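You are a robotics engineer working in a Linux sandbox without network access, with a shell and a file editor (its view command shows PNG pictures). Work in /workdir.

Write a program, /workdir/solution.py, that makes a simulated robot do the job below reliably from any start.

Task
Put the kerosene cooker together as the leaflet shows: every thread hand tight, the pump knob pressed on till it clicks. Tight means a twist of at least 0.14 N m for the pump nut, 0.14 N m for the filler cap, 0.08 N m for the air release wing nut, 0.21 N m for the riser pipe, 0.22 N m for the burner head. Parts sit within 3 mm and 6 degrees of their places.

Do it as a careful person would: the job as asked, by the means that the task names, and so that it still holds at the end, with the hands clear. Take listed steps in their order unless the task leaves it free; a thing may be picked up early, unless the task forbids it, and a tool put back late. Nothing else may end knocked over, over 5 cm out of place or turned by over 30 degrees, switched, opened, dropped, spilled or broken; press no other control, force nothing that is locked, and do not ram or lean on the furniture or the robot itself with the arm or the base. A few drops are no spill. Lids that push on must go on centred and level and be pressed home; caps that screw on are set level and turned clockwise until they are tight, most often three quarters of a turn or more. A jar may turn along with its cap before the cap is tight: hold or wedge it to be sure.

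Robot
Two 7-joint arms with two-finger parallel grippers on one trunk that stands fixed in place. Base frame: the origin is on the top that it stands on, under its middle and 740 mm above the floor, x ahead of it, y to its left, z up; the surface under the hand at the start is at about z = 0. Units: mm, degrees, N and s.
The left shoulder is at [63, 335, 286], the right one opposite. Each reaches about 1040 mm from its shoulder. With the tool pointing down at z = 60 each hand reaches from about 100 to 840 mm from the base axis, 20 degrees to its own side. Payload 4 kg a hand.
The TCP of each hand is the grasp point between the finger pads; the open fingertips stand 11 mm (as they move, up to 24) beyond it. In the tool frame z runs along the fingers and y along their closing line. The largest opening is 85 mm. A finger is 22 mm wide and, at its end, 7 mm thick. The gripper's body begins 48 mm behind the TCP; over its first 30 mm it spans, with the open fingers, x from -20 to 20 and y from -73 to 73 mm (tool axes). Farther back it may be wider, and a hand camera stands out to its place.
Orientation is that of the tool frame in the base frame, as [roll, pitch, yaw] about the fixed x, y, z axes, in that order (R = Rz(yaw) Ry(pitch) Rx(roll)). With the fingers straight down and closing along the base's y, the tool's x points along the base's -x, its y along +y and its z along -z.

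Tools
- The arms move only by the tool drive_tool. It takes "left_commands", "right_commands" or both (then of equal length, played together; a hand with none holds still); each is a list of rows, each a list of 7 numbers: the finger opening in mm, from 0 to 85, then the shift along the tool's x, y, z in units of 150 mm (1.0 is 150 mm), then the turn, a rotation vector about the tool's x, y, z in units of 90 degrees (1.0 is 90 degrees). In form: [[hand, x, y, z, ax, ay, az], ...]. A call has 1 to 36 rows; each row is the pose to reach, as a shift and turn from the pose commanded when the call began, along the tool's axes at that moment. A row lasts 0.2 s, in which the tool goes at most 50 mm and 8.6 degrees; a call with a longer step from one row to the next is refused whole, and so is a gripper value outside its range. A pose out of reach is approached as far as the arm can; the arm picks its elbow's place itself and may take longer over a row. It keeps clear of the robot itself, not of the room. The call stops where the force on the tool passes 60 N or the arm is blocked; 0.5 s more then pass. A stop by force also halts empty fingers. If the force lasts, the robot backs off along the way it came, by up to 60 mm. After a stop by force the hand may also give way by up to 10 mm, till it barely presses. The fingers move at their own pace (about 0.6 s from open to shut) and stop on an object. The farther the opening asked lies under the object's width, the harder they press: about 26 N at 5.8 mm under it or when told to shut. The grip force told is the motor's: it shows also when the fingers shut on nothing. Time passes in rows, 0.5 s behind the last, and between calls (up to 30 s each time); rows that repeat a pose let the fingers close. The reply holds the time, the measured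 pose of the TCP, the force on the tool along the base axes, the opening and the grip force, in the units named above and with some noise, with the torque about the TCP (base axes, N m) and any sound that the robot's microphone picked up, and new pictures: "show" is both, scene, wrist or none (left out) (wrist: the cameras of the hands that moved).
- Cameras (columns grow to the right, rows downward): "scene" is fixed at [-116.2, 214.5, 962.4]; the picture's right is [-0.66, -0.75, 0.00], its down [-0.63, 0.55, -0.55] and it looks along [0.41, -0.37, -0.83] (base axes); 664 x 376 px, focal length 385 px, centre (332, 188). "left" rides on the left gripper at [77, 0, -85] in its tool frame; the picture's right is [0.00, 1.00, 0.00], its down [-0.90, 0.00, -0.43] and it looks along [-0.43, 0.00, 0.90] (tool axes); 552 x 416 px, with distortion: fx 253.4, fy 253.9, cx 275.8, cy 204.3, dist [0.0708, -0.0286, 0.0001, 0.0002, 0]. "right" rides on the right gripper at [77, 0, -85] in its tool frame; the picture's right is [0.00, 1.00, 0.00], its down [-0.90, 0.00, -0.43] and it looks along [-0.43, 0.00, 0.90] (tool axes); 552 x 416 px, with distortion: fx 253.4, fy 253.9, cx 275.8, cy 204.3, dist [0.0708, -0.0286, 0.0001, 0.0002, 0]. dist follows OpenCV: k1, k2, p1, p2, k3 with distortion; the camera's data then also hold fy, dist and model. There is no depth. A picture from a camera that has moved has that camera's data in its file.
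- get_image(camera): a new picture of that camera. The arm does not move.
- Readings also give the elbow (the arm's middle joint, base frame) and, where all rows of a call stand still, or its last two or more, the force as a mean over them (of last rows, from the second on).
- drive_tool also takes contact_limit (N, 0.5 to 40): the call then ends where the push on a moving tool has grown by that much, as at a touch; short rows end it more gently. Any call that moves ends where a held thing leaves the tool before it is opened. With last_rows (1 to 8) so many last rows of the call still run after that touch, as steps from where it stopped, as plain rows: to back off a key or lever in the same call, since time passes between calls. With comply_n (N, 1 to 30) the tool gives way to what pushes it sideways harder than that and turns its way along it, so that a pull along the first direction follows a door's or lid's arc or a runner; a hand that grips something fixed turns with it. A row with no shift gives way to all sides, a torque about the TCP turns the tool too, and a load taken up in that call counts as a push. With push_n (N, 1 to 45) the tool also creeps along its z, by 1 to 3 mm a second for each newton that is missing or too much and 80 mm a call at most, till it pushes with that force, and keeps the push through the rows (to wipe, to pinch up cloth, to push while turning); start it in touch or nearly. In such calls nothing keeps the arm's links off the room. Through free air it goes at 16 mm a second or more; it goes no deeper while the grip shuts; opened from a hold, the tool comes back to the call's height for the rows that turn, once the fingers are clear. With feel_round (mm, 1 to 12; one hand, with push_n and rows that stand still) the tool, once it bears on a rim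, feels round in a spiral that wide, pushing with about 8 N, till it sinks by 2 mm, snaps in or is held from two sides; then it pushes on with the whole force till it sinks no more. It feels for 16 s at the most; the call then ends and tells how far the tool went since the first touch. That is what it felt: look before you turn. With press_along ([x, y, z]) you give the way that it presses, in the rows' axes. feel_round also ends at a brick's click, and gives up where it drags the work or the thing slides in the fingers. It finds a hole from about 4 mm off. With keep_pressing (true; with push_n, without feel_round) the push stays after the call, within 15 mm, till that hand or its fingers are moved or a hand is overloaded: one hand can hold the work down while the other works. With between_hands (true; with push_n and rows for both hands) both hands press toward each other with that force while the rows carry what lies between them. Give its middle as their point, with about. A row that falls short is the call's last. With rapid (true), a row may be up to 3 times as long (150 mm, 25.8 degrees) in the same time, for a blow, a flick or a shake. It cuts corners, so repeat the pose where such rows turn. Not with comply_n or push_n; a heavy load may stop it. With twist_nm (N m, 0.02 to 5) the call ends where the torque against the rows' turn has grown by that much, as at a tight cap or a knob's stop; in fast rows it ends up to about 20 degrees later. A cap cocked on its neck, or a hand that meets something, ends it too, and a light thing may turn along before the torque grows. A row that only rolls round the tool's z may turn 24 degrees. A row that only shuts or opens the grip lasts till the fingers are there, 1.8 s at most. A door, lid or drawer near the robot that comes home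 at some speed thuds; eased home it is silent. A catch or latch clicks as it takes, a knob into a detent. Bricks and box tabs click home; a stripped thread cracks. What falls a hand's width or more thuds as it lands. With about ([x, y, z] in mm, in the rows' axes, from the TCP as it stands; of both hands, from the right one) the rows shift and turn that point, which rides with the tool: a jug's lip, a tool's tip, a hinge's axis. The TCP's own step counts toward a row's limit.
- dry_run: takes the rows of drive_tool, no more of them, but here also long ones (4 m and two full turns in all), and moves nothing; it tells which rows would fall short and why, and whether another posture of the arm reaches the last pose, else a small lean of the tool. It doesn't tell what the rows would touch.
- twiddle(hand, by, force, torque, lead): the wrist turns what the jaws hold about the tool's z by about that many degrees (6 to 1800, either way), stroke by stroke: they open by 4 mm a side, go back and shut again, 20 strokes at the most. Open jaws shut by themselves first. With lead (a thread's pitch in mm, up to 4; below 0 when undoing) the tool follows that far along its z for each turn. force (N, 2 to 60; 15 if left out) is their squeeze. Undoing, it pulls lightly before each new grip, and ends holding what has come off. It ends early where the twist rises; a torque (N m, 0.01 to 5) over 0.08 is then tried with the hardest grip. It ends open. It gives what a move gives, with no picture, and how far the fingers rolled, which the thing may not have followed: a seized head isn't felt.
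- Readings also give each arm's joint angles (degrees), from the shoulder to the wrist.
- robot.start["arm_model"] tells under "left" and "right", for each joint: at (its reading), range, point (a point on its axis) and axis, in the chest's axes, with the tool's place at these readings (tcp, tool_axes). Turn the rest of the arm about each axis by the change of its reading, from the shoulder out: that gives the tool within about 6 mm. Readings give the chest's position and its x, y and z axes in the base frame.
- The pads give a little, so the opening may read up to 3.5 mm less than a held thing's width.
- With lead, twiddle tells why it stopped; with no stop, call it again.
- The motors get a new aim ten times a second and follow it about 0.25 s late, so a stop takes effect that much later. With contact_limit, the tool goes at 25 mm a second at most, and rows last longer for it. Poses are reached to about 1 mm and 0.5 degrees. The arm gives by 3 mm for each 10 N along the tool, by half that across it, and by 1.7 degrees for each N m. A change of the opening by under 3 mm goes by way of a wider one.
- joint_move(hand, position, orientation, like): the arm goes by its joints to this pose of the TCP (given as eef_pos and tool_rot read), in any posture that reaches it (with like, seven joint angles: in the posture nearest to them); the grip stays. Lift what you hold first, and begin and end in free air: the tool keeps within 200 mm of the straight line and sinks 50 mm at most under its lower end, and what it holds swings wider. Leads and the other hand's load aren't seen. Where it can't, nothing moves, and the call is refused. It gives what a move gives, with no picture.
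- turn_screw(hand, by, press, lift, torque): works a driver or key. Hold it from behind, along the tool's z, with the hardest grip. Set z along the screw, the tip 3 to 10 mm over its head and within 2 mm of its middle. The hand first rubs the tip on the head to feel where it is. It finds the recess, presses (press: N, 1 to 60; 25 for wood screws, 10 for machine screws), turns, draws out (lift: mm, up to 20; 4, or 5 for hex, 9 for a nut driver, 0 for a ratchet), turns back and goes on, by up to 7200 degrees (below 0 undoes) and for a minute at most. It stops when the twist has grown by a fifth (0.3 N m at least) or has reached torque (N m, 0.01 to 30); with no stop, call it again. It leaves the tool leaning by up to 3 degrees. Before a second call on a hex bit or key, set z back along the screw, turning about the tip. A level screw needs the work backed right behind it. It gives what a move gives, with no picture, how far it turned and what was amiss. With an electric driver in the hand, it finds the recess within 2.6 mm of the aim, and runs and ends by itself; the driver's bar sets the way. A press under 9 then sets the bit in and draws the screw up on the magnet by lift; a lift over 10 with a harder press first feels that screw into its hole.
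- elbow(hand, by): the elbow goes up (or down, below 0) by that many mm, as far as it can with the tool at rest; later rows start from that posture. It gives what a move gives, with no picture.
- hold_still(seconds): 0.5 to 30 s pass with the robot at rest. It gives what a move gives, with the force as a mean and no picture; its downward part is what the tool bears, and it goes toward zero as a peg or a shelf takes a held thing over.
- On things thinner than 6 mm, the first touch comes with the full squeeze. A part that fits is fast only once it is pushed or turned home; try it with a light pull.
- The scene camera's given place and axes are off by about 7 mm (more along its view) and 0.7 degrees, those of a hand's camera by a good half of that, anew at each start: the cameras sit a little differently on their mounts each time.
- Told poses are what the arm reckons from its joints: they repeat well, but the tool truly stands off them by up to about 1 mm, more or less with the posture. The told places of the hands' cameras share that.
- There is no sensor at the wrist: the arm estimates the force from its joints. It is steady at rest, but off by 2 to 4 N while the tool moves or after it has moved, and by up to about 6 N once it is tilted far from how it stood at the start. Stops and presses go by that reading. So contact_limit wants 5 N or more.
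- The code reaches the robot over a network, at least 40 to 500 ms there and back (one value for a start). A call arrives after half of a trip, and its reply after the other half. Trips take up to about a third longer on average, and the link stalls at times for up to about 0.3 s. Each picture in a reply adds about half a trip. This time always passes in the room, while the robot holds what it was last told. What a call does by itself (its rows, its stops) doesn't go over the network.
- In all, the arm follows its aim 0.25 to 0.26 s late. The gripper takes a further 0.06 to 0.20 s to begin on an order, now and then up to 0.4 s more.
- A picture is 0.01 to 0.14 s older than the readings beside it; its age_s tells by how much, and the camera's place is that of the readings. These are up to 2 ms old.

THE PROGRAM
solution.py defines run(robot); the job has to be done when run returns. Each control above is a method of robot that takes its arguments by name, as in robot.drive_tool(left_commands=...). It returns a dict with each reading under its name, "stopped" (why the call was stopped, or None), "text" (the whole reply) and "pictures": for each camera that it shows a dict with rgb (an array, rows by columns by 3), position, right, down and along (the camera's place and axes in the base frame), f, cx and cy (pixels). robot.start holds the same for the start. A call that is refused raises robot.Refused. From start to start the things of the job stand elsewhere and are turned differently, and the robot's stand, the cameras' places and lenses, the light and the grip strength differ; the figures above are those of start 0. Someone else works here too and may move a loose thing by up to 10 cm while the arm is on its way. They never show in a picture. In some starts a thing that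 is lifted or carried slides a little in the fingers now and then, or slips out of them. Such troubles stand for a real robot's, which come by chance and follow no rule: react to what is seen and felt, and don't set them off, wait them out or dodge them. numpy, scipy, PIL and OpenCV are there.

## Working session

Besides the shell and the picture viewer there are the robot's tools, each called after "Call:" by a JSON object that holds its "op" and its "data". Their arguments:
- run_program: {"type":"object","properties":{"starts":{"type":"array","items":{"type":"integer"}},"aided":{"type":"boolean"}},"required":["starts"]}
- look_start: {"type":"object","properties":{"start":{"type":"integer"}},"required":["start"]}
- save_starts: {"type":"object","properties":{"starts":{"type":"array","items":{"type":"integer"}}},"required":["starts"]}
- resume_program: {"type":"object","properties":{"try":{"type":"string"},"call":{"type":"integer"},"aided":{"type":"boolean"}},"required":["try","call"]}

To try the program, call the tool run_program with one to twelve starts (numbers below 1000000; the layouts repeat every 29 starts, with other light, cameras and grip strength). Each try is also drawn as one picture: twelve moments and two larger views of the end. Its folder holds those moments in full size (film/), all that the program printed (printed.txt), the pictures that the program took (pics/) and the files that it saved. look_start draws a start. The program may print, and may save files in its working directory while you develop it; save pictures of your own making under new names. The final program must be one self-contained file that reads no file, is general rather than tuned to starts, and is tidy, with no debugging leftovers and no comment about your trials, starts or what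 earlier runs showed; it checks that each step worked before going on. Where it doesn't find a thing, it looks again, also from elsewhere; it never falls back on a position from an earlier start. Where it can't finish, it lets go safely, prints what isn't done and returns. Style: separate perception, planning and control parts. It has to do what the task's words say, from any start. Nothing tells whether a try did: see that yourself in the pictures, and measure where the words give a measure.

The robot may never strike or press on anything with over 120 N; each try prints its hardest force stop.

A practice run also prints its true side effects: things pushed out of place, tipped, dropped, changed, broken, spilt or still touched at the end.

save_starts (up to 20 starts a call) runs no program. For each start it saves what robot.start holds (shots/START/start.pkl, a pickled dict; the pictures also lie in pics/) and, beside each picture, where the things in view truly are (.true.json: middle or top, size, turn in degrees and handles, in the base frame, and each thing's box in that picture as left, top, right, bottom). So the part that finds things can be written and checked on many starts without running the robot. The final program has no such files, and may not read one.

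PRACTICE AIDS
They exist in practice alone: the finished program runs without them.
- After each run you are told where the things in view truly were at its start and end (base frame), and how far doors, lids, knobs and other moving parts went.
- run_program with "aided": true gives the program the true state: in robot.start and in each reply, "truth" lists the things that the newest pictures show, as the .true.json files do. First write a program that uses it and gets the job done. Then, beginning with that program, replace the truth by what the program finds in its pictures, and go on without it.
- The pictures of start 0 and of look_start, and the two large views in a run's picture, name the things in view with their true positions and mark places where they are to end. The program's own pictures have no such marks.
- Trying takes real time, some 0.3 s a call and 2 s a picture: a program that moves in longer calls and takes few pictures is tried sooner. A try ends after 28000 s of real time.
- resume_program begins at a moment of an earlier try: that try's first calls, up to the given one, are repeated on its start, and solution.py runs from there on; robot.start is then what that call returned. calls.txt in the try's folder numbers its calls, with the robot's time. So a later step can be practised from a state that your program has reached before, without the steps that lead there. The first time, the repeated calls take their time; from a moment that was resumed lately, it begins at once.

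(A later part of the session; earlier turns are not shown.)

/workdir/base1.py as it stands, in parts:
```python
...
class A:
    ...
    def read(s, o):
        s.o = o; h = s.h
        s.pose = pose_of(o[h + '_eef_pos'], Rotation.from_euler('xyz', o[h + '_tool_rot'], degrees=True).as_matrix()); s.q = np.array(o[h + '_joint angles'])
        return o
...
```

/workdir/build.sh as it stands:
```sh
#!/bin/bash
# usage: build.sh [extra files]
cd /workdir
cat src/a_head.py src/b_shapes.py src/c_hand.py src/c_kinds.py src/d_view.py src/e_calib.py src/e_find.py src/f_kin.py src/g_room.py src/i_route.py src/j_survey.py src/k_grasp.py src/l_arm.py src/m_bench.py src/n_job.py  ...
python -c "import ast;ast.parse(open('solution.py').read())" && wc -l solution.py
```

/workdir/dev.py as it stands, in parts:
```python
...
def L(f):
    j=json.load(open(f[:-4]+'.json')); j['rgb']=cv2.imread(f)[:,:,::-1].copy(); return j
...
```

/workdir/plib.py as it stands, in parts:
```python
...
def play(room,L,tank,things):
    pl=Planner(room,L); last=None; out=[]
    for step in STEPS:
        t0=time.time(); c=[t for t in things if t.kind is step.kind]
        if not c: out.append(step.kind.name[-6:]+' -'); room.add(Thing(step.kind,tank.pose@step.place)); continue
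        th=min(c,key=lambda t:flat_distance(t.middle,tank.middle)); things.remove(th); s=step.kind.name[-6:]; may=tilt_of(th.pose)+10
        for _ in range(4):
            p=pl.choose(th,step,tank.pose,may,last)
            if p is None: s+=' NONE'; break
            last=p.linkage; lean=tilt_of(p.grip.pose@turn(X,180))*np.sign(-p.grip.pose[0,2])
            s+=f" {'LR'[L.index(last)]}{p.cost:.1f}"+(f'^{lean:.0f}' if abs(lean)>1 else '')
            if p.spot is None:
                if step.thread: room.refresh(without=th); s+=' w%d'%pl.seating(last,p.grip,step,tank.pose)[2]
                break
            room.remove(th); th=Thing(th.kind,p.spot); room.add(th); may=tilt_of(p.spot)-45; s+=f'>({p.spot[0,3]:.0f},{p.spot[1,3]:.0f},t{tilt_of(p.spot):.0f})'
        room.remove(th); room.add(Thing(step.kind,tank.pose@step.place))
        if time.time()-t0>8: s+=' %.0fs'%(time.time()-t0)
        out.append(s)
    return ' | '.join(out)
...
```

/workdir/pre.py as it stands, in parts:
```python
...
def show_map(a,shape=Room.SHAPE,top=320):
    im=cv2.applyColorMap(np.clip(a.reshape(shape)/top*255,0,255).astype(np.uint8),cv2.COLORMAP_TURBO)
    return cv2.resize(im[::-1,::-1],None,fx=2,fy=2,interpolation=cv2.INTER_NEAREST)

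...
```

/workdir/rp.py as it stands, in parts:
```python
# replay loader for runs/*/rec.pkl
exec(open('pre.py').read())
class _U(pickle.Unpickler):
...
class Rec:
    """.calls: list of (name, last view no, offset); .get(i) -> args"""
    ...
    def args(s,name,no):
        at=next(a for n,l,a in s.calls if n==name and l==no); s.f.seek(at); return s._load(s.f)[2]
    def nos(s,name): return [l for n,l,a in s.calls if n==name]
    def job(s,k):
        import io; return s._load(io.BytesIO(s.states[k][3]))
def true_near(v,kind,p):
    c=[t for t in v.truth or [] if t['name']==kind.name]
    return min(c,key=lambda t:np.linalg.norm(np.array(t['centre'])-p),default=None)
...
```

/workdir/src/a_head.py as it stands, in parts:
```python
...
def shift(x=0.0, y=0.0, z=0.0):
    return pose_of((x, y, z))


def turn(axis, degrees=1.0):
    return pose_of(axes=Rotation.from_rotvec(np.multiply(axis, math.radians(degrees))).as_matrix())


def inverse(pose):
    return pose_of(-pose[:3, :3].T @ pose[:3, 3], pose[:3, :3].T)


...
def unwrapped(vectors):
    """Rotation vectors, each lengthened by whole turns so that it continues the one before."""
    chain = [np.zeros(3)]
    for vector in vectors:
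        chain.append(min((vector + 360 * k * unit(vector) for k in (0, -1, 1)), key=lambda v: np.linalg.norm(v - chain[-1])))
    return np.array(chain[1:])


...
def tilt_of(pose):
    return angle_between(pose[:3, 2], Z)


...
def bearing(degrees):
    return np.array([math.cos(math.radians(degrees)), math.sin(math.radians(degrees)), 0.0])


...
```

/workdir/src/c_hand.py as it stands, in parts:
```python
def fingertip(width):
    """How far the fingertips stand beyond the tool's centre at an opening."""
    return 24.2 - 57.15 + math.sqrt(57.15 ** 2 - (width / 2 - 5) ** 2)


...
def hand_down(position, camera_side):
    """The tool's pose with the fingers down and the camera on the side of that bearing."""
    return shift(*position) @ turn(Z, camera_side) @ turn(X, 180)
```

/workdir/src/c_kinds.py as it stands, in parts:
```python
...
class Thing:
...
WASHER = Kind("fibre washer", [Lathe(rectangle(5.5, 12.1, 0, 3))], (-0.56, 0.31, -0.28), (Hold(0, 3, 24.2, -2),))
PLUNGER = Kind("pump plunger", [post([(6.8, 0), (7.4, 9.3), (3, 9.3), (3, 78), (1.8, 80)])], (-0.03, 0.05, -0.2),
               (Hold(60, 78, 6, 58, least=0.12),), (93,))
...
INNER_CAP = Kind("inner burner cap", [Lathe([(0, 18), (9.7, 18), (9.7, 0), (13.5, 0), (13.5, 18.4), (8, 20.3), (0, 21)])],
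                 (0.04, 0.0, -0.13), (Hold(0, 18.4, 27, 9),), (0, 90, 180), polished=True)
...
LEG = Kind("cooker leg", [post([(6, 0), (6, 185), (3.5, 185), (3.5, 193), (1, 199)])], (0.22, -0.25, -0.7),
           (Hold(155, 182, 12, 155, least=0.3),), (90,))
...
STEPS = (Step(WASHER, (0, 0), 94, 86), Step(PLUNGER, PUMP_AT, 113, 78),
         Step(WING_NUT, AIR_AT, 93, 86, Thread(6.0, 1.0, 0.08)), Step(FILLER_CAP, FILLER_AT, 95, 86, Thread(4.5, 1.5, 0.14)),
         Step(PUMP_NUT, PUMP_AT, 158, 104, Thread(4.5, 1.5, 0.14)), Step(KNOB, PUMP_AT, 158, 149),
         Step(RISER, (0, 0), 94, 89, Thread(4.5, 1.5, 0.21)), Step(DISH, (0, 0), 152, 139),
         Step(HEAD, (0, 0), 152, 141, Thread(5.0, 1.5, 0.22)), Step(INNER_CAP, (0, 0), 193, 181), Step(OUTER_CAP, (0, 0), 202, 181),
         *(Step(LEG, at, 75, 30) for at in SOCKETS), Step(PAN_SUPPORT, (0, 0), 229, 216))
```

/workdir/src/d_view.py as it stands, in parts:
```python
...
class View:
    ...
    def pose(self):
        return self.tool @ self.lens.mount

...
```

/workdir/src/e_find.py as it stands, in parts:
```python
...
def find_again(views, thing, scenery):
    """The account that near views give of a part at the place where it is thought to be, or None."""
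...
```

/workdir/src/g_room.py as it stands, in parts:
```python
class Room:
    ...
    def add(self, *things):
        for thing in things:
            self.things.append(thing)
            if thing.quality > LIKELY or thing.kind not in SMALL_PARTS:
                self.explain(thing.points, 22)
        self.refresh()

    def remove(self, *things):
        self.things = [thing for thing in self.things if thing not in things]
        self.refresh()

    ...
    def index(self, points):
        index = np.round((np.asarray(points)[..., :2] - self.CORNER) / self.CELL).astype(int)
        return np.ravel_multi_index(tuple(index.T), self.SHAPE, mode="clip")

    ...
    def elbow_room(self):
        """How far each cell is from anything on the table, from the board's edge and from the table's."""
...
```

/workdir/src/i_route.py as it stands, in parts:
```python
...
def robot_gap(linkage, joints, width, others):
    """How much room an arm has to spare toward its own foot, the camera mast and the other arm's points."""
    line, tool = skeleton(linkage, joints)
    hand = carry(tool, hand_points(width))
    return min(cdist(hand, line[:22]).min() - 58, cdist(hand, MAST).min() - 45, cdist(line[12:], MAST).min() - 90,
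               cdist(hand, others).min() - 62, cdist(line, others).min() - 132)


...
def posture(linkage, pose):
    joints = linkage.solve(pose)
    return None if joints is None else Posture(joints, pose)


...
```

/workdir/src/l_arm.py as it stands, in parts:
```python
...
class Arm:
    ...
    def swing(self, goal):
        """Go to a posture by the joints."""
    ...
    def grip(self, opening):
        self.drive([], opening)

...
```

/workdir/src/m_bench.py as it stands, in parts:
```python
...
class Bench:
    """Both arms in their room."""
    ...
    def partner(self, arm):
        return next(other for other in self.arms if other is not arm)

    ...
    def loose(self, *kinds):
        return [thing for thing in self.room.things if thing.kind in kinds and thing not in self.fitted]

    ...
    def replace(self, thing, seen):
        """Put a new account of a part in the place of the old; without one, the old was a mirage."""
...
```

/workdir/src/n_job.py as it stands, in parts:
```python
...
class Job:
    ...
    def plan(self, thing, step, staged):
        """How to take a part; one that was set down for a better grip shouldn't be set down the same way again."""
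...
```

```bash
cd /workdir; cat > c6.py <<'E'
exec(open('rp.py').read())
import sys
for run in sys.argv[1:]:
    R=Rec(run); out=[]
    for no in sorted(set(R.nos('find_again'))):
        vs,thing,sc=R.args('find_again',no)
        if thing.kind is INNER_CAP and isinstance(vs,(list,tuple)):
            t=find_again(vs,thing,sc); tr=true_near(vs[-1],INNER_CAP,t.middle); d=np.linalg.norm(t.middle-tr['centre']) if tr else 999
            out.append(f"{no}:{len(vs)}v q{t.quality:.2f} "+(f"d{d:.0f} t{tilt_of(t.pose):.0f}/{tr['tilt']}" if d<40 else 'MIRAGE'))
    print(run,' | '.join(out),flush=True)
E
(python c6.py 020_start7 020_start17 019_start3 020_start2 020_start8 019_start9 019_start16 > c1a.log 2>&1 &) ; python c6.py 019_start7 020_start10 020_start12 020_start16 020_start25 019_start0 019_start21 019_start4 019_start25 > c1b.log 2>&1; cat c1a.log c1b.log
```

```text
020_start7 22:1v q0.19 MIRAGE | 23:2v q0.25 MIRAGE | 24:3v q0.29 MIRAGE | 70:4v q0.18 MIRAGE | 73:1v q0.25 MIRAGE | 74:2v q0.13 MIRAGE | 75:3v q0.10 MIRAGE | 76:1v q0.03 MIRAGE | 77:2v q0.04 MIRAGE | 78:1v q0.31 MIRAGE | 79:2v q0.27 MIRAGE | 80:3v q0.32 MIRAGE | 81:4v q0.32 MIRAGE | 82:4v q0.30 MIRAGE | 90:1v q0.21 MIRAGE | 91:2v q0.23 MIRAGE | 92:3v q0.21 MIRAGE | 93:1v q0.04 MIRAGE | 94:1v q0.39 MIRAGE | 95:2v q0.32 MIRAGE | 96:3v q0.30 MIRAGE | 97:4v q0.23 MIRAGE | 98:4v q0.17 MIRAGE | 106:1v q0.07 MIRAGE | 107:2v q0.15 MIRAGE | 120:1v q0.44 MIRAGE | 121:2v q0.29 MIRAGE | 130:1v q0.58 d2 t93/90 | 131:2v q0.59 d2 t92/90 | 132:3v q0.56 d1 t85/90 | 133:4v q0.59 d1 t85/90 | 134:4v q0.63 d1 t85/90 | 136:1v q0.32 d4 t90/90 | 137:2v q0.52 d1 t89/90 | 140:1v q0.53 d1 t92/90 | 141:2v q0.53 d1 t91/90 | 142:3v q0.56 d1 t90/90 | 143:4v q0.55 d0 t89/90 | 144:4v q0.60 d0 t89/90 | 146:1v q0.37 d1 t89/90 | 147:2v q0.48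 d1 t87/90 | 148:3v q0.47 d1 t89/90 | 149:4v q0.49 d1 t89/90 | 152:1v q0.62 d1 t0/0 | 153:2v q0.70 d1 t0/0
019_start7 67:1v q0.20 MIRAGE | 72:1v q0.19 MIRAGE | 91:1v q0.32 MIRAGE | 92:1v q0.18 MIRAGE | 114:1v q0.27 MIRAGE | 115:1v q0.32 MIRAGE | 118:1v q0.11 MIRAGE | 127:1v q0.27 MIRAGE | 128:1v q0.28 MIRAGE | 133:1v q0.24 MIRAGE | 134:1v q0.33 MIRAGE | 135:1v q0.27 MIRAGE | 158:1v q0.26 MIRAGE | 159:1v q0.27 MIRAGE | 164:1v q0.24 MIRAGE | 183:1v q0.57 d1 t85/90 | 184:1v q0.62 d1 t88/90 | 185:2v q0.68 d1 t90/90 | 187:1v q0.38 d1 t89/90
020_start10 70:1v q0.57 d1 t0/0 | 71:2v q0.66 d1 t0/0 | 101:1v q0.27 MIRAGE | 102:2v q0.22 MIRAGE | 103:3v q0.18 MIRAGE | 104:1v q0.35 MIRAGE | 105:2v q0.31 MIRAGE | 106:3v q0.17 MIRAGE | 107:4v q0.17 MIRAGE | 110:1v q0.29 MIRAGE | 111:2v q0.09 MIRAGE | 112:3v q0.09 MIRAGE
020_start12 95:1v q0.69 d1 t0/0 | 96:2v q0.79 d1 t0/0
020_start16 72:1v q0.40 d1 t27/27 | 73:2v q0.44 d1 t27/27 | 75:1v q0.62 d1 t0/0 | 76:2v q0.67 d1 t0/0
020_start25 24:1v q0.47 d1 t0/0 | 74:2v q0.49 d1 t0/0 | 75:3v q0.51 d0 t0/0
019_start0 97:1v q0.59 d1 t0/0 | 98:2v q0.64 d1 t0/0
019_start21 72:1v q0.51 d1 t0/0 | 73:2v q0.60 d1 t0/0
019_start4 91:1v q0.72 d2 t0/0 | 92:1v q0.56 d1 t0/0 | 93:1v q0.69 d2 t0/0 | 94:1v q0.60 d1 t0/0 | 95:1v q0.71 d2 t0/0 | 96:1v q0.60 d1 t0/0 | 97:1v q0.69 d2 t0/0 | 98:1v q0.57 d1 t0/0 | 99:1v q0.67 d1 t0/0 | 100:1v q0.59 d1 t0/0 | 101:1v q0.70 d2 t0/0 | 102:1v q0.57 d1 t0/0 | 103:1v q0.69 d2 t0/0 | 104:1v q0.60 d1 t0/0 | 105:1v q0.70 d2 t0/0 | 110:1v q0.72 d2 t0/0 | 111:1v q0.58 d1 t0/0 | 112:1v q0.69 d2 t0/0 | 113:1v q0.61 d1 t0/0 | 114:1v q0.67 d2 t0/0 | 115:1v q0.56 d1 t0/0 | 116:1v q0.70 d2 t0/0 | 117:1v q0.58 d1 t0/0 | 118:1v q0.68 d2 t0/0 | 119:1v q0.58 d1 t0/0 | 120:1v q0.70 d2 t0/0 | 121:1v q0.57 d1 t0/0 | 122:1v q0.69 d2 t0/0 |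 123:1v q0.59 d1 t0/0 | 124:1v q0.69 d2 t0/0 | 125:1v q0.58 d1 t0/0 | 126:1v q0.71 d2 t0/0 | 127:1v q0.58 d1 t0/0 | 128:1v q0.72 d2 t0/0 | 129:2v q0.72 d1 t0/0
019_start25 113:1v q0.20 MIRAGE | 135:1v q0.45 d1 t0/0 | 136:1v q0.43 d1 t0/0 | 137:2v q0.49 d1 t0/0
```

```bash
cd /workdir; cat >> plib.py <<'E'
exec(open('rp.py').read().split("exec(open('pre.py').read())")[1])
def chain(job,th,step,verbose=False):
    """plan/stage until seated"""
    b=job.bench; room=b.room; pl=job.planner; L=pl.linkages; room.add(th); staged=False; s=''; worst=0; t0=time.time()
    for n in range(5):
        try: p=job.plan(th,step,staged)
        except Setback: s+=' NONE'; worst=999; break
        lean=tilt_of(p.grip.pose@turn(X,180))*np.sign(-p.grip.pose[0,2]); worst=max(worst,p.cost)
        s+=f" {'LR'[L.index(p.linkage)]}{p.cost:.1f}"+(f'^{lean:.0f}' if abs(lean)>1 else '')
        if p.spot is None: break
        room.remove(th); th=Thing(th.kind,p.spot); room.add(th); staged=True; s+=f'>({p.spot[0,3]:.0f},{p.spot[1,3]:.0f},t{tilt_of(p.spot):.0f})'
    else: worst=999; s+=' LOOP'
    room.remove(th); return worst,s+' %.0fs'%(time.time()-t0)
E
cat > p10.py <<'E'
exec(open('plib.py').read())
R=Rec('020_start7'); job=R.job(9); b=job.bench; room=b.room; room.remove(*b.loose(INNER_CAP))
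vs,th,sc=R.args('find_again',134); th=find_again(vs,th,sc); print(th.pose[:3,2])
print(chain(job,th,STEPS[9]))
cv2.imwrite('t1.png',np.hstack([show_map(room.heights),show_map(room.elbow_room(),top=120)]))
E
python p10.py
```

```text
[-0.99  0.1   0.08]
(np.float64(32.376332150678905), ' R11.6^-75>(40,-640,t90) R32.4^58 5s')
```

View /workdir/t1.png

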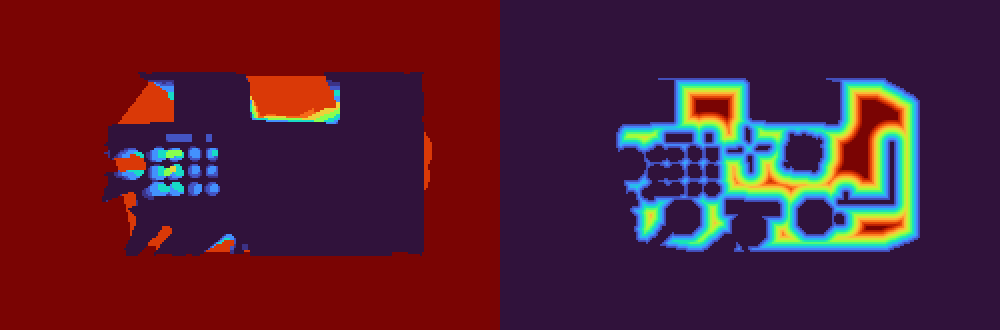

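```bash
cd /workdir; cat > exp.py <<'E'

def run(robot):
    np.set_printoptions(precision=1,suppress=True,linewidth=200)
    b=Bench(robot); L,R=b.arms
    def dry(arm,poses,w):
        steps=[inverse(arm.aim)@p for p in poses]
        cmd=np.c_[[w]*len(steps),[s[:3,3]/150 for s in steps],unwrapped(map(rotation_vector,steps))/90]
        try: r=robot.dry_run(**{arm.side+'_commands':cmd.round(6).tolist()})
        except robot.Refused as e: return 'REFUSED '+str(e)[:150]
        return r['text'][:330].replace('\n',' ')
    R.swing(posture(R.linkage,hand_down((330,-650,335),-50)))
    for arm,foot,side in ((L,(60,-330,0),70),(R,(60,-330,0),20),(L,(0,0,0),0)):
        if arm is R: L.swing(posture(L.linkage,hand_down((400,400,335),10)))
        for lean in (0,25,45):
            for cam in (0,180):
              ps=[shift(*(np.array(foot)+d*bearing(side)+[0,0,12]))@turn(Z,side)@turn(Y,lean)@turn(Z,cam)@turn(X,180)@shift(z=-fingertip(50)) for d in (220,180,150,130,110,95,85,75,65)]
              ok=[p for p in ps if posture(arm.linkage,p)]
              if not ok: print(arm.side,foot,lean,cam,'unreachable'); continue
              try: arm.swing(posture(arm.linkage,shift(z=150)@ok[0]) or posture(arm.linkage,shift(z=100)@ok[0]))
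              except Exception as e: print('swing',e); continue
              print(arm.side,foot,lean,cam,len(ok),[round(robot_gap(arm.linkage,posture(arm.linkage,p).joints,50.,b.partner(arm).outline)) for p in ok],dry(arm,ok,50))
        arm.swing(posture(arm.linkage,hand_down((330,-650,335),-50) if arm is R else hand_down((400,400,335),10)))
E
./build.sh exp.py
```

```text
2337 solution.py
```

Call:
{"op": "run_program", "data": {"starts": [0], "aided": true}}

```text
start 0: the program ran to its end; ended at 134 s after 31 calls; force stops 0; side effects: none; picture: runs/021_start0/film.png
truly, at the start (base frame, mm): cooker tank middle [322.0, -141.0, 57.0], turned -102.0 degrees; pump plunger middle [196.0, 39.0, 46.0], turned -82.0 degrees; fibre washer middle [219.0, -337.0, 18.0], turned -90.0 degrees; priming dish middle [482.0, -529.0, 14.0], turned -163.0 degrees; inner burner cap middle [130.0, -153.0, 11.0], turned 62.0 degrees; outer burner cap middle [218.0, -611.0, 15.0], turned 0.0 degrees; cooker leg middle [166.0, 245.0, 106.0], turned -82.0 degrees; cooker leg middle [174.0, 193.0, 106.0], turned -82.0 degrees; cooker leg middle [181.0, 142.0, 106.0], turned -82.0 degrees; cooker leg middle [189.0, 90.0, 106.0], turned -82.0 degrees; pan support middle [403.0, 151.0, 11.0], turned -82.0 degrees; pump nut middle [353.0, -491.0, 16.0], turned 174.0 degrees; pump knob middle [311.0, -314.0, 21.0], turned 160.0 degrees; filler cap middle [455.0, -302.0, 17.0], turned 71.0 degrees; air release wing nut middle [235.0, -490.0, 22.0], turned -37.0 degrees; burner head middle [390.0, -597.0, 26.0], turned -139.0 degrees
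truly, at the end (base frame, mm): cooker tank middle [322.0, -141.0, 57.0], turned -102.0 degrees; pump plunger middle [196.0, 39.0, 46.0], turned -82.0 degrees; fibre washer middle [219.0, -337.0, 18.0], turned -90.0 degrees; priming dish middle [482.0, -529.0, 14.0], turned -163.0 degrees; inner burner cap middle [130.0, -153.0, 11.0], turned 62.0 degrees; outer burner cap middle [218.0, -611.0, 15.0], turned 0.0 degrees; cooker leg middle [166.0, 245.0, 106.0], turned -82.0 degrees; cooker leg middle [174.0, 193.0, 106.0], turned -82.0 degrees; cooker leg middle [181.0, 142.0, 106.0], turned -82.0 degrees; cooker leg middle [189.0, 90.0, 106.0], turned -82.0 degrees; pan support middle [403.0, 151.0, 11.0], turned -82.0 degrees; pump nut middle [353.0, -491.0, 16.0], turned 174.0 degrees; pump knob middle [311.0, -314.0, 21.0], turned 160.0 degrees; filler cap middle [455.0, -302.0, 17.0], turned 71.0 degrees; air release wing nut middle [235.0, -490.0, 22.0], turned -37.0 degrees; riser pipe middle [118.0, -509.0, 12.0], turned 87.0 degrees
left (60, -330, 0) 0 0 9 [39, 48, 18, -2, -22, -37, -47, -57, -67] left hand would fall short: row 6, 7, 8, 9 (row 6: the arm would meet the other arm; short by 12.0 mm and 0.0 degrees; no clear posture reaches the last pose from here; it does with the tool turned by [-28.0, 10.0, 0.0] degrees about the base axes)
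left (60, -330, 0) 0 180 9 [39, 19, -11, -30, -48, -51, -51, -57, -67] left hand would fall short: row 4, 5, 6, 7, 8, 9 (row 4: the arm would meet the robot's body; short by 21.0 mm and 0.0 degrees; no clear posture reaches the last pose from here)
left (60, -330, 0) 25 0 9 [31, 39, 50, 32, 12, -3, -13, -22, -32] every row is in reach
left (60, -330, 0) 25 180 9 [31, 39, 40, 20, 1, -13, -22, -31, -38] left hand would fall short: row 7, 8, 9 (row 7: the arm would meet the robot's body; short by 4.0 mm and 0.0 degrees; no clear posture reaches the last pose from here; it does with the tool turned by [-14.0, 5.0, 0.0] degrees about the base axes)
left (60, -330, 0) 45 0 unreachable
left (60, -330, 0) 45 180 9 [28, 33, 41, 51, 35, 20, 10, 0, -10] every row is in reach
right (60, -330, 0) 0 0 unreachable
right (60, -330, 0) 0 180 unreachable
right (60, -330, 0) 25 0 4 [154, 114, 84, 65] every row is in reach
right (60, -330, 0) 25 180 unreachable
right (60, -330, 0) 45 0 9 [156, 116, 86, 67, 47, 33, 23, 14, 4] every row is in reach
right (60, -330, 0) 45 180 unreachable
left (0, 0, 0) 0 0 9 [92, 52, 23, 3, -15, -26, -35, -45, -55] left hand would fall short: row 9 (row 9: the arm would meet the robot's body; short by 4.0 mm and 0.0 degrees; no clear posture reaches the last pose from here; it does with the tool turned by [-11.0, 11.0, 0.0] degrees about the base axes)
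left (0, 0, 0) 0 180 9 [46, 7, -20, -30, -36, -35, -38, -45, -55] left hand would fall short: row 6, 7, 8, 9 (row 6: the arm would meet the robot's body; short by 12.0 mm and 0.0 degrees; no clear posture reaches the last pose from here; it does with the tool turned by [-21.0, 21.0, 0.0] degrees about the base axes)
left (0, 0, 0) 25 0 9 [134, 94, 64, 44, 24, 9, -1, -11, -21] every row is in reach
left (0, 0, 0) 25 180 9 [100, 62, 34, 17, 3, -6, -12, -16, -21] every row is in reach
left (0, 0, 0) 45 0 9 [139, 99, 70, 51, 31, 17, 8, 0, -8] every row is in reach
left (0, 0, 0) 45 180 9 [139, 99, 70, 51, 31, 17, 8, 0, -8] every row is in reach
```

```bash
cd /workdir; for s in 5 11; do echo "#### $s"; sed -n '/== /,$p' runs/020_start$s/log.txt | grep -v "followed\|went\|stroke\|find_cooker\|find_in_hand\|large" | sed -e 's/np.float64//' | cut -c1-210 | grep -A9 "FORCED" | head -48; done
```

```text
#### 5
 306.9 #75   FORCED DROP [ 220.6 -129.2  330. ]
 309.2 #76 HEARD thud
 312.2 #78 SETBACK it slipped out of the fingers [ 220.2 -129.5  329.8] call<drive<grip<_drop<mount
 312.2 #78 SEARCH cooker leg [ 220.2 -129.5  329.8]
 326.2 #83   rods ['p plunger q0.60 n92 [ 181.4 -148.3   46. ] t0.4', 'ooker leg q0.00 n0 [185.4 -96.5 105.5] t0.0', 'ooker leg q0.36 n135 [189.5 -44.5 105.5] t0.3', 'ooker leg q0.00 n0 [193.    7.2 105.5] t0.0
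 326.2 #83   lying ooker leg q0.16 n279 [ 320.4 -155.     6.1] t88.2 1.0s
 326.2 #83   plan ('R', (1.1), 'lean 0', None) 0.9s
 347.3 #88   find_again v30 ooker leg q0.57 n110 [189.  -44.9 105.5] t0.2 moved [-0.5 -0.4 -0. ] [([197.0, 59.0, 106.0], 0), ([193.0, 7.0, 106.0], 0), ([189.0, -45.0, 106.0], 0), ([221.0, -130.0, 100.0], 0)] 0.
 350.5 #90   find_again v31 ooker leg q0.63 n243 [188.8 -45.3 105.4] t0.1 moved [-0.2 -0.4 -0. ] [([197.0, 59.0, 106.0], 0), ([193.0, 7.0, 106.0], 0), ([189.0, -45.0, 106.0], 0), ([221.0, -130.0, 100.0], 0)] 0.
 353.8 #91   probe 10 False left 0.7 part  [-0.9, 0.9, 0.4]
--
 587.7 #163   FORCED DROP [ 277.6 -127.1  380. ]
 589.7 #164 HEARD thud
 592.7 #166 SETBACK it slipped out of the fingers [ 277.7 -127.8  380. ] call<drive<grip<_drop<mount
 592.7 #166 SEARCH cooker leg [ 277.7 -127.8  380. ]
 613.7 #171   rods ['ooker leg q0.00 n0 [ 181.9 -148.4  105.5] t0.0']
 613.7 #171   lying ooker leg q0.16 n241 [272.7 -85.2   6.2] t89.9 0.6s
 670.6 #181   rods ['p plunger q0.36 n162 [ 182.2 -148.7   46. ] t0.4']
 670.6 #181   lying ooker leg q0.21 n491 [225.3 -77.8   5.5] t89.0 1.3s
 815.1 #210   rods ['p plunger q0.36 n162 [ 181.8 -148.6   46. ] t0.4']
 815.1 #210   lying ooker leg q0.30 n327 [-217.8   28.4    6.1] t90.3 2.2s
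#### 11
 293.1 #78   FORCED DROP [ 143.  -153.1  250. ]
 295.0 #79 HEARD thud
 297.6 #81 SETBACK it slipped out of the fingers [ 142.8 -153.1  249.3] call<drive<grip<_drop<mount
 297.6 #81 SEARCH pump plunger [ 142.8 -153.1  249.3]
 311.2 #87   rods ['ooker leg q0.50 n253 [114.  -87.7 105.5] t0.1', 'ooker leg q0.45 n109 [110.1 -35.8 105.5] t0.1', 'ooker leg q0.00 n0 [106.7  16.4 105.5] t0.0', 'ooker leg q0.00 n0 [103.   68.3 105.5] t0.0']
 311.2 #87   lying p plunger q0.34 n97 [-20.5 -24.8   5.6] t93.6 0.6s
 349.4 #97   rods ['ooker leg q0.52 n463 [113.9 -87.7 105.5] t0.2', 'ooker leg q0.44 n417 [110.  -36.  105.5] t0.4', 'ooker leg q0.48 n391 [106.6  15.3 105.7] t0.4', 'ooker leg q0.46 n357 [102.6  67.4 105.5] t0
 349.4 #97   lying p plunger q0.31 n224 [-12.4 -22.5   5.8] t93.1 1.6s
 500.5 #127   rods ['ooker leg q0.52 n463 [113.9 -87.7 105.5] t0.2', 'ooker leg q0.44 n419 [110.1 -36.1 105.5] t0.3', 'ooker leg q0.46 n396 [107.2  14.8 105.5] t0.2', 'ooker leg q0.45 n381 [103.2  66.8 105.5] t
 500.5 #127   lying p plunger q0.38 n133 [508.  353.8   5.7] t92.9 3.6s
--
 666.2 #184   FORCED DROP [ 300.4 -148.9  300. ]
 668.2 #185 HEARD thud
 670.5 #187 SETBACK it slipped out of the fingers [ 300.4 -149.   300.1] call<drive<grip<_drop<mount
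 670.5 #187 SEARCH pump nut [ 300.4 -149.   300.1]
 683.9 #192   small 0.1s 
      pump nut q0.78 n136 [ 300.6 -148.8    7.5] t0.0
 683.9 #192   plan ('R', (3.5), 'lean 0', None) 0.7s
 700.3 #195   find_again v63 pump nut q0.67 n81 [ 300.2 -148.1    7.5] t0.0 moved [-0.4  0.7 -0. ] [([300.0, -148.0, 8.0], 0)] 0.1s
 702.6 #197   find_again v64 pump nut q0.68 n190 [ 300.3 -148.1    7.4] t0.0 moved [ 0.1  0.  -0.1] [([300.0, -148.0, 8.0], 0)] 0.1s
 705.5 #198   probe 10 False left 0.7 part  [0.1, 0.6, 0.1]
--
 817.3 #245   FORCED DROP [ 186.3 -522.6  300. ]
 818.7 #246 HEARD thud
 820.9 #248 SETBACK it slipped out of the fingers [ 186.4 -522.6  299.8] call<drive<grip<_drop<mount
 820.9 #248 SEARCH pump knob [ 186.4 -522.6  299.8]
 833.1 #253   small 1.1s 
      pump knob q0.66 n169 [ 117.9 -621.1   13.6] t88.6
 837.3 #255   find_again v72 pump knob q0.60 n109 [ 117.8 -621.4   12.8] t90.1 moved [-0.1 -0.3 -0.8] [([118.0, -622.0, 13.0], 90)] 0.4s
 845.6 #257   find_again v73 pump knob q0.64 n228 [ 117.6 -621.4   13. ] t89.8 moved [-0.3 -0.3 -0.5] [([118.0, -622.0, 13.0], 90)] 0.6s
 845.6 #257   scrutiny pump knob q0.66 n169 [ 117.9 -621.1   13.6] t88.6 -> pump knob q0.64 n228 [ 117.6 -621.4   13. ] t89.8 2 [([118.0, -622.0, 13.0], 90)]
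 845.6 #257   plan ('R', (10.0), 'lean 75', (array([  81.6, -640. ,    7.4]), 68)) 1.8s
--
2088.8 #842   FORCED DROP [ 188.5 -105.9  335. ]
2090.2 #843 HEARD thud
2092.7 #845 SETBACK it slipped out of the fingers [ 188.3 -106.3  335.1] call<drive<grip<_drop<mount
2092.7 #845 SEARCH cooker leg [ 188.3 -106.3  335.1]
2104.9 #849 ABORT
2104.9 #849 END cpu 152 21:53:36
```

```bash
cd /workdir; diff -rq src old/src_020b; grep -n "spare" src/k_grasp.py; grep -n "42" src/g_room.py; grep -n "64, 8" src/c_kinds.py; tail -3 solution.py | cut -c1-120; ls STOP 2>&1
```

```text
Files src/d_view.py and old/src_020b/d_view.py differ
Files src/e_find.py and old/src_020b/e_find.py differ
Files src/g_room.py and old/src_020b/g_room.py differ
82:        spare = min(robot_gap(linkage, end.joints, width, beads([other.foot, other.shoulder + 60 * Z])) for end in (here, back))
85:            clear = min(clear, room.clearance(pose, opening)) if min(clear, spare) > 0.5 else 0
92:        return (3 / (1 + clear) + max(0.0, 1 - spare / 25) + 0.1 * room.trespass(np.concatenate([hand, carry(back.pose, hand_points(width))]))
85:                             and cdist([spot], self.feet).min() > 42)
131:    tuple(Hold(13, 22, 64, 8, (0, y), False) for y in (-72, 72)), period=90)
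              except Exception as e: print('swing',e); continue
              print(arm.side,foot,lean,cam,len(ok),[round(robot_gap(arm.linkage,posture(arm.linkage,p).joints,50.,b.part
        arm.swing(posture(arm.linkage,hand_down((330,-650,335),-50) if arm is R else hand_down((400,400,335),10)))
ls: cannot access 'STOP': No such file or directory
```

```bash
cd /workdir; cat > t2.py <<'E'
exec(open('rp.py').read())
for run in ('020_start5','020_start6','020_start11'):
    R=Rec(run); last=None
    for no in sorted(R.raw):
        odd=[(t['name'][-7:],t['centre'],t['tilt']) for t in R.raw[no][6] or [] if t['name'] in (LEG.name,PLUNGER.name,WASHER.name) and not any(abs(t['centre'][2]-z)<2.1 for z in (106,46,130,118,18,87))]
        if odd and odd!=last: print(run,no,odd); last=odd
E
python t2.py | cut -c1-220 | head -30; grep -n "== fibre" -A60 runs/020_start6/log.txt | grep -v "followed\|went" | cut -c1-190 | sed -n 8,26p
```

```text
020_start5 28 [('ker leg', [221.0, -130.0, 100.0], 0)]
020_start5 32 [('ker leg', [430.0, -191.0, 199.0], 0), ('ker leg', [221.0, -130.0, 100.0], 0)]
020_start5 33 [('ker leg', [430.0, -191.0, 182.0], 0), ('ker leg', [221.0, -130.0, 100.0], 0)]
020_start5 34 [('ker leg', [221.0, -130.0, 100.0], 0)]
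020_start5 50 [('ker leg', [294.0, -195.0, 199.0], 0), ('ker leg', [221.0, -130.0, 100.0], 0)]
020_start5 51 [('ker leg', [293.0, -195.0, 182.0], 0), ('ker leg', [221.0, -130.0, 100.0], 0)]
020_start5 52 [('ker leg', [221.0, -130.0, 100.0], 0)]
020_start5 55 [('ker leg', [278.0, -127.0, 100.0], 0), ('ker leg', [221.0, -130.0, 100.0], 0)]
020_start6 26 [(' washer', [236.0, -262.0, 2.0], 0)]
020_start6 30 [(' washer', [227.0, -263.0, 2.0], 0)]
020_start6 35 [(' washer', [216.0, -264.0, 2.0], 0)]
020_start6 40 [(' washer', [224.0, -265.0, 2.0], 0)]
020_start6 45 [(' washer', [241.0, -270.0, 2.0], 0)]
020_start6 80 [('plunger', [220.0, 9.0, 6.0], 94), (' washer', [241.0, -270.0, 2.0], 0)]
020_start11 25 [('plunger', [143.0, -153.0, 80.0], 0)]
020_start11 159 [('plunger', [143.0, -153.0, 80.0], 0), ('ker leg', [453.0, -314.0, 200.0], 0)]
020_start11 160 [('plunger', [143.0, -153.0, 80.0], 0), ('ker leg', [453.0, -313.0, 182.0], 0)]
020_start11 161 [('plunger', [143.0, -153.0, 80.0], 0)]
020_start11 164 [('plunger', [143.0, -153.0, 80.0], 0), ('ker leg', [417.0, -181.0, 199.0], 0)]
020_start11 165 [('plunger', [143.0, -153.0, 80.0], 0), ('ker leg', [419.0, -181.0, 183.0], 0)]
020_start11 166 [('plunger', [143.0, -153.0, 80.0], 0)]
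020_start11 169 [('plunger', [143.0, -153.0, 80.0], 0), ('ker leg', [286.0, -216.0, 200.0], 0)]
020_start11 170 [('plunger', [143.0, -153.0, 80.0], 0), ('ker leg', [286.0, -216.0, 182.0], 0)]
020_start11 171 [('plunger', [143.0, -153.0, 80.0], 0)]
020_start11 174 [('plunger', [143.0, -153.0, 80.0], 0), ('ker leg', [188.0, -106.0, 100.0], 0)]
57- 271.4 #77 HEARD thud
58- 274.0 #79 SETBACK it slipped out of the fingers [ 237.3 -276.8  250. ] call<drive<grip<_drop<mount
59- 274.0 #79 SEARCH fibre washer [ 237.3 -276.8  250. ]
62- 287.7 #84   small 0.4s 
63-      re washer q0.72 n111 [ 236.9 -260.7    1.5] t0.0
64- 287.7 #84   plan ('L', np.float64(3.1), 'lean 0', None) 0.5s
66- 292.2 #87   find_again v28 re washer q0.70 n71 [ 237.1 -261.4    1.5] t0.0 moved [ 0.3 -0.7  0. ] [([236.0, -262.0, 2.0], 0)] 0.1s
68- 294.5 #89   find_again v29 re washer q0.76 n171 [ 237.1 -261.5    1.6] t0.0 moved [-0.  -0.1  0.1] [([236.0, -262.0, 2.0], 0)] 0.1s
70- 297.5 #90   probe 10 False left 0.7 part  [0.4, -1.2, 0.0]
71- 301.2 #93 SETBACK the fingers didn't close on it [ 237.1 -261.5    1.6] lift<take
72- 301.2 #93 SEARCH fibre washer [ 237.1 -261.5    1.6]
75- 313.4 #98   small 0.6s 
76-      re washer q0.51 n110 [ 228.2 -262.3    1.6] t0.0
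78- 316.4 #100   find_again v32 re washer q0.69 n75 [ 228.3 -262.2    1.6] t0.0 moved [0.2 0.  0. ] [([227.0, -263.0, 2.0], 0)] 0.1s
79- 316.4 #100   scrutiny re washer q0.51 n110 [ 228.2 -262.3    1.6] t0.0 -> re washer q0.69 n75 [ 228.3 -262.2    1.6] t0.0 1 [([227.0, -263.0, 2.0], 0)]
80- 316.4 #100   plan ('L', np.float64(3.8), 'lean 0', None) 0.6s
82- 334.5 #103   find_again v33 re washer q0.75 n146 [ 228.4 -262.2    1.6] t0.0 moved [0. 0. 0.] [([227.0, -263.0, 2.0], 0)] 0.1s
84- 336.9 #105   find_again v34 re washer q0.78 n244 [ 228.3 -262.     1.5] t0.0 moved [-0.   0.2 -0.1] [([227.0, -263.0, 2.0], 0)] 0.2s
86- 339.9 #106   probe 10 False left 0.5 part  [0.2, -1.1, 0.3]
```

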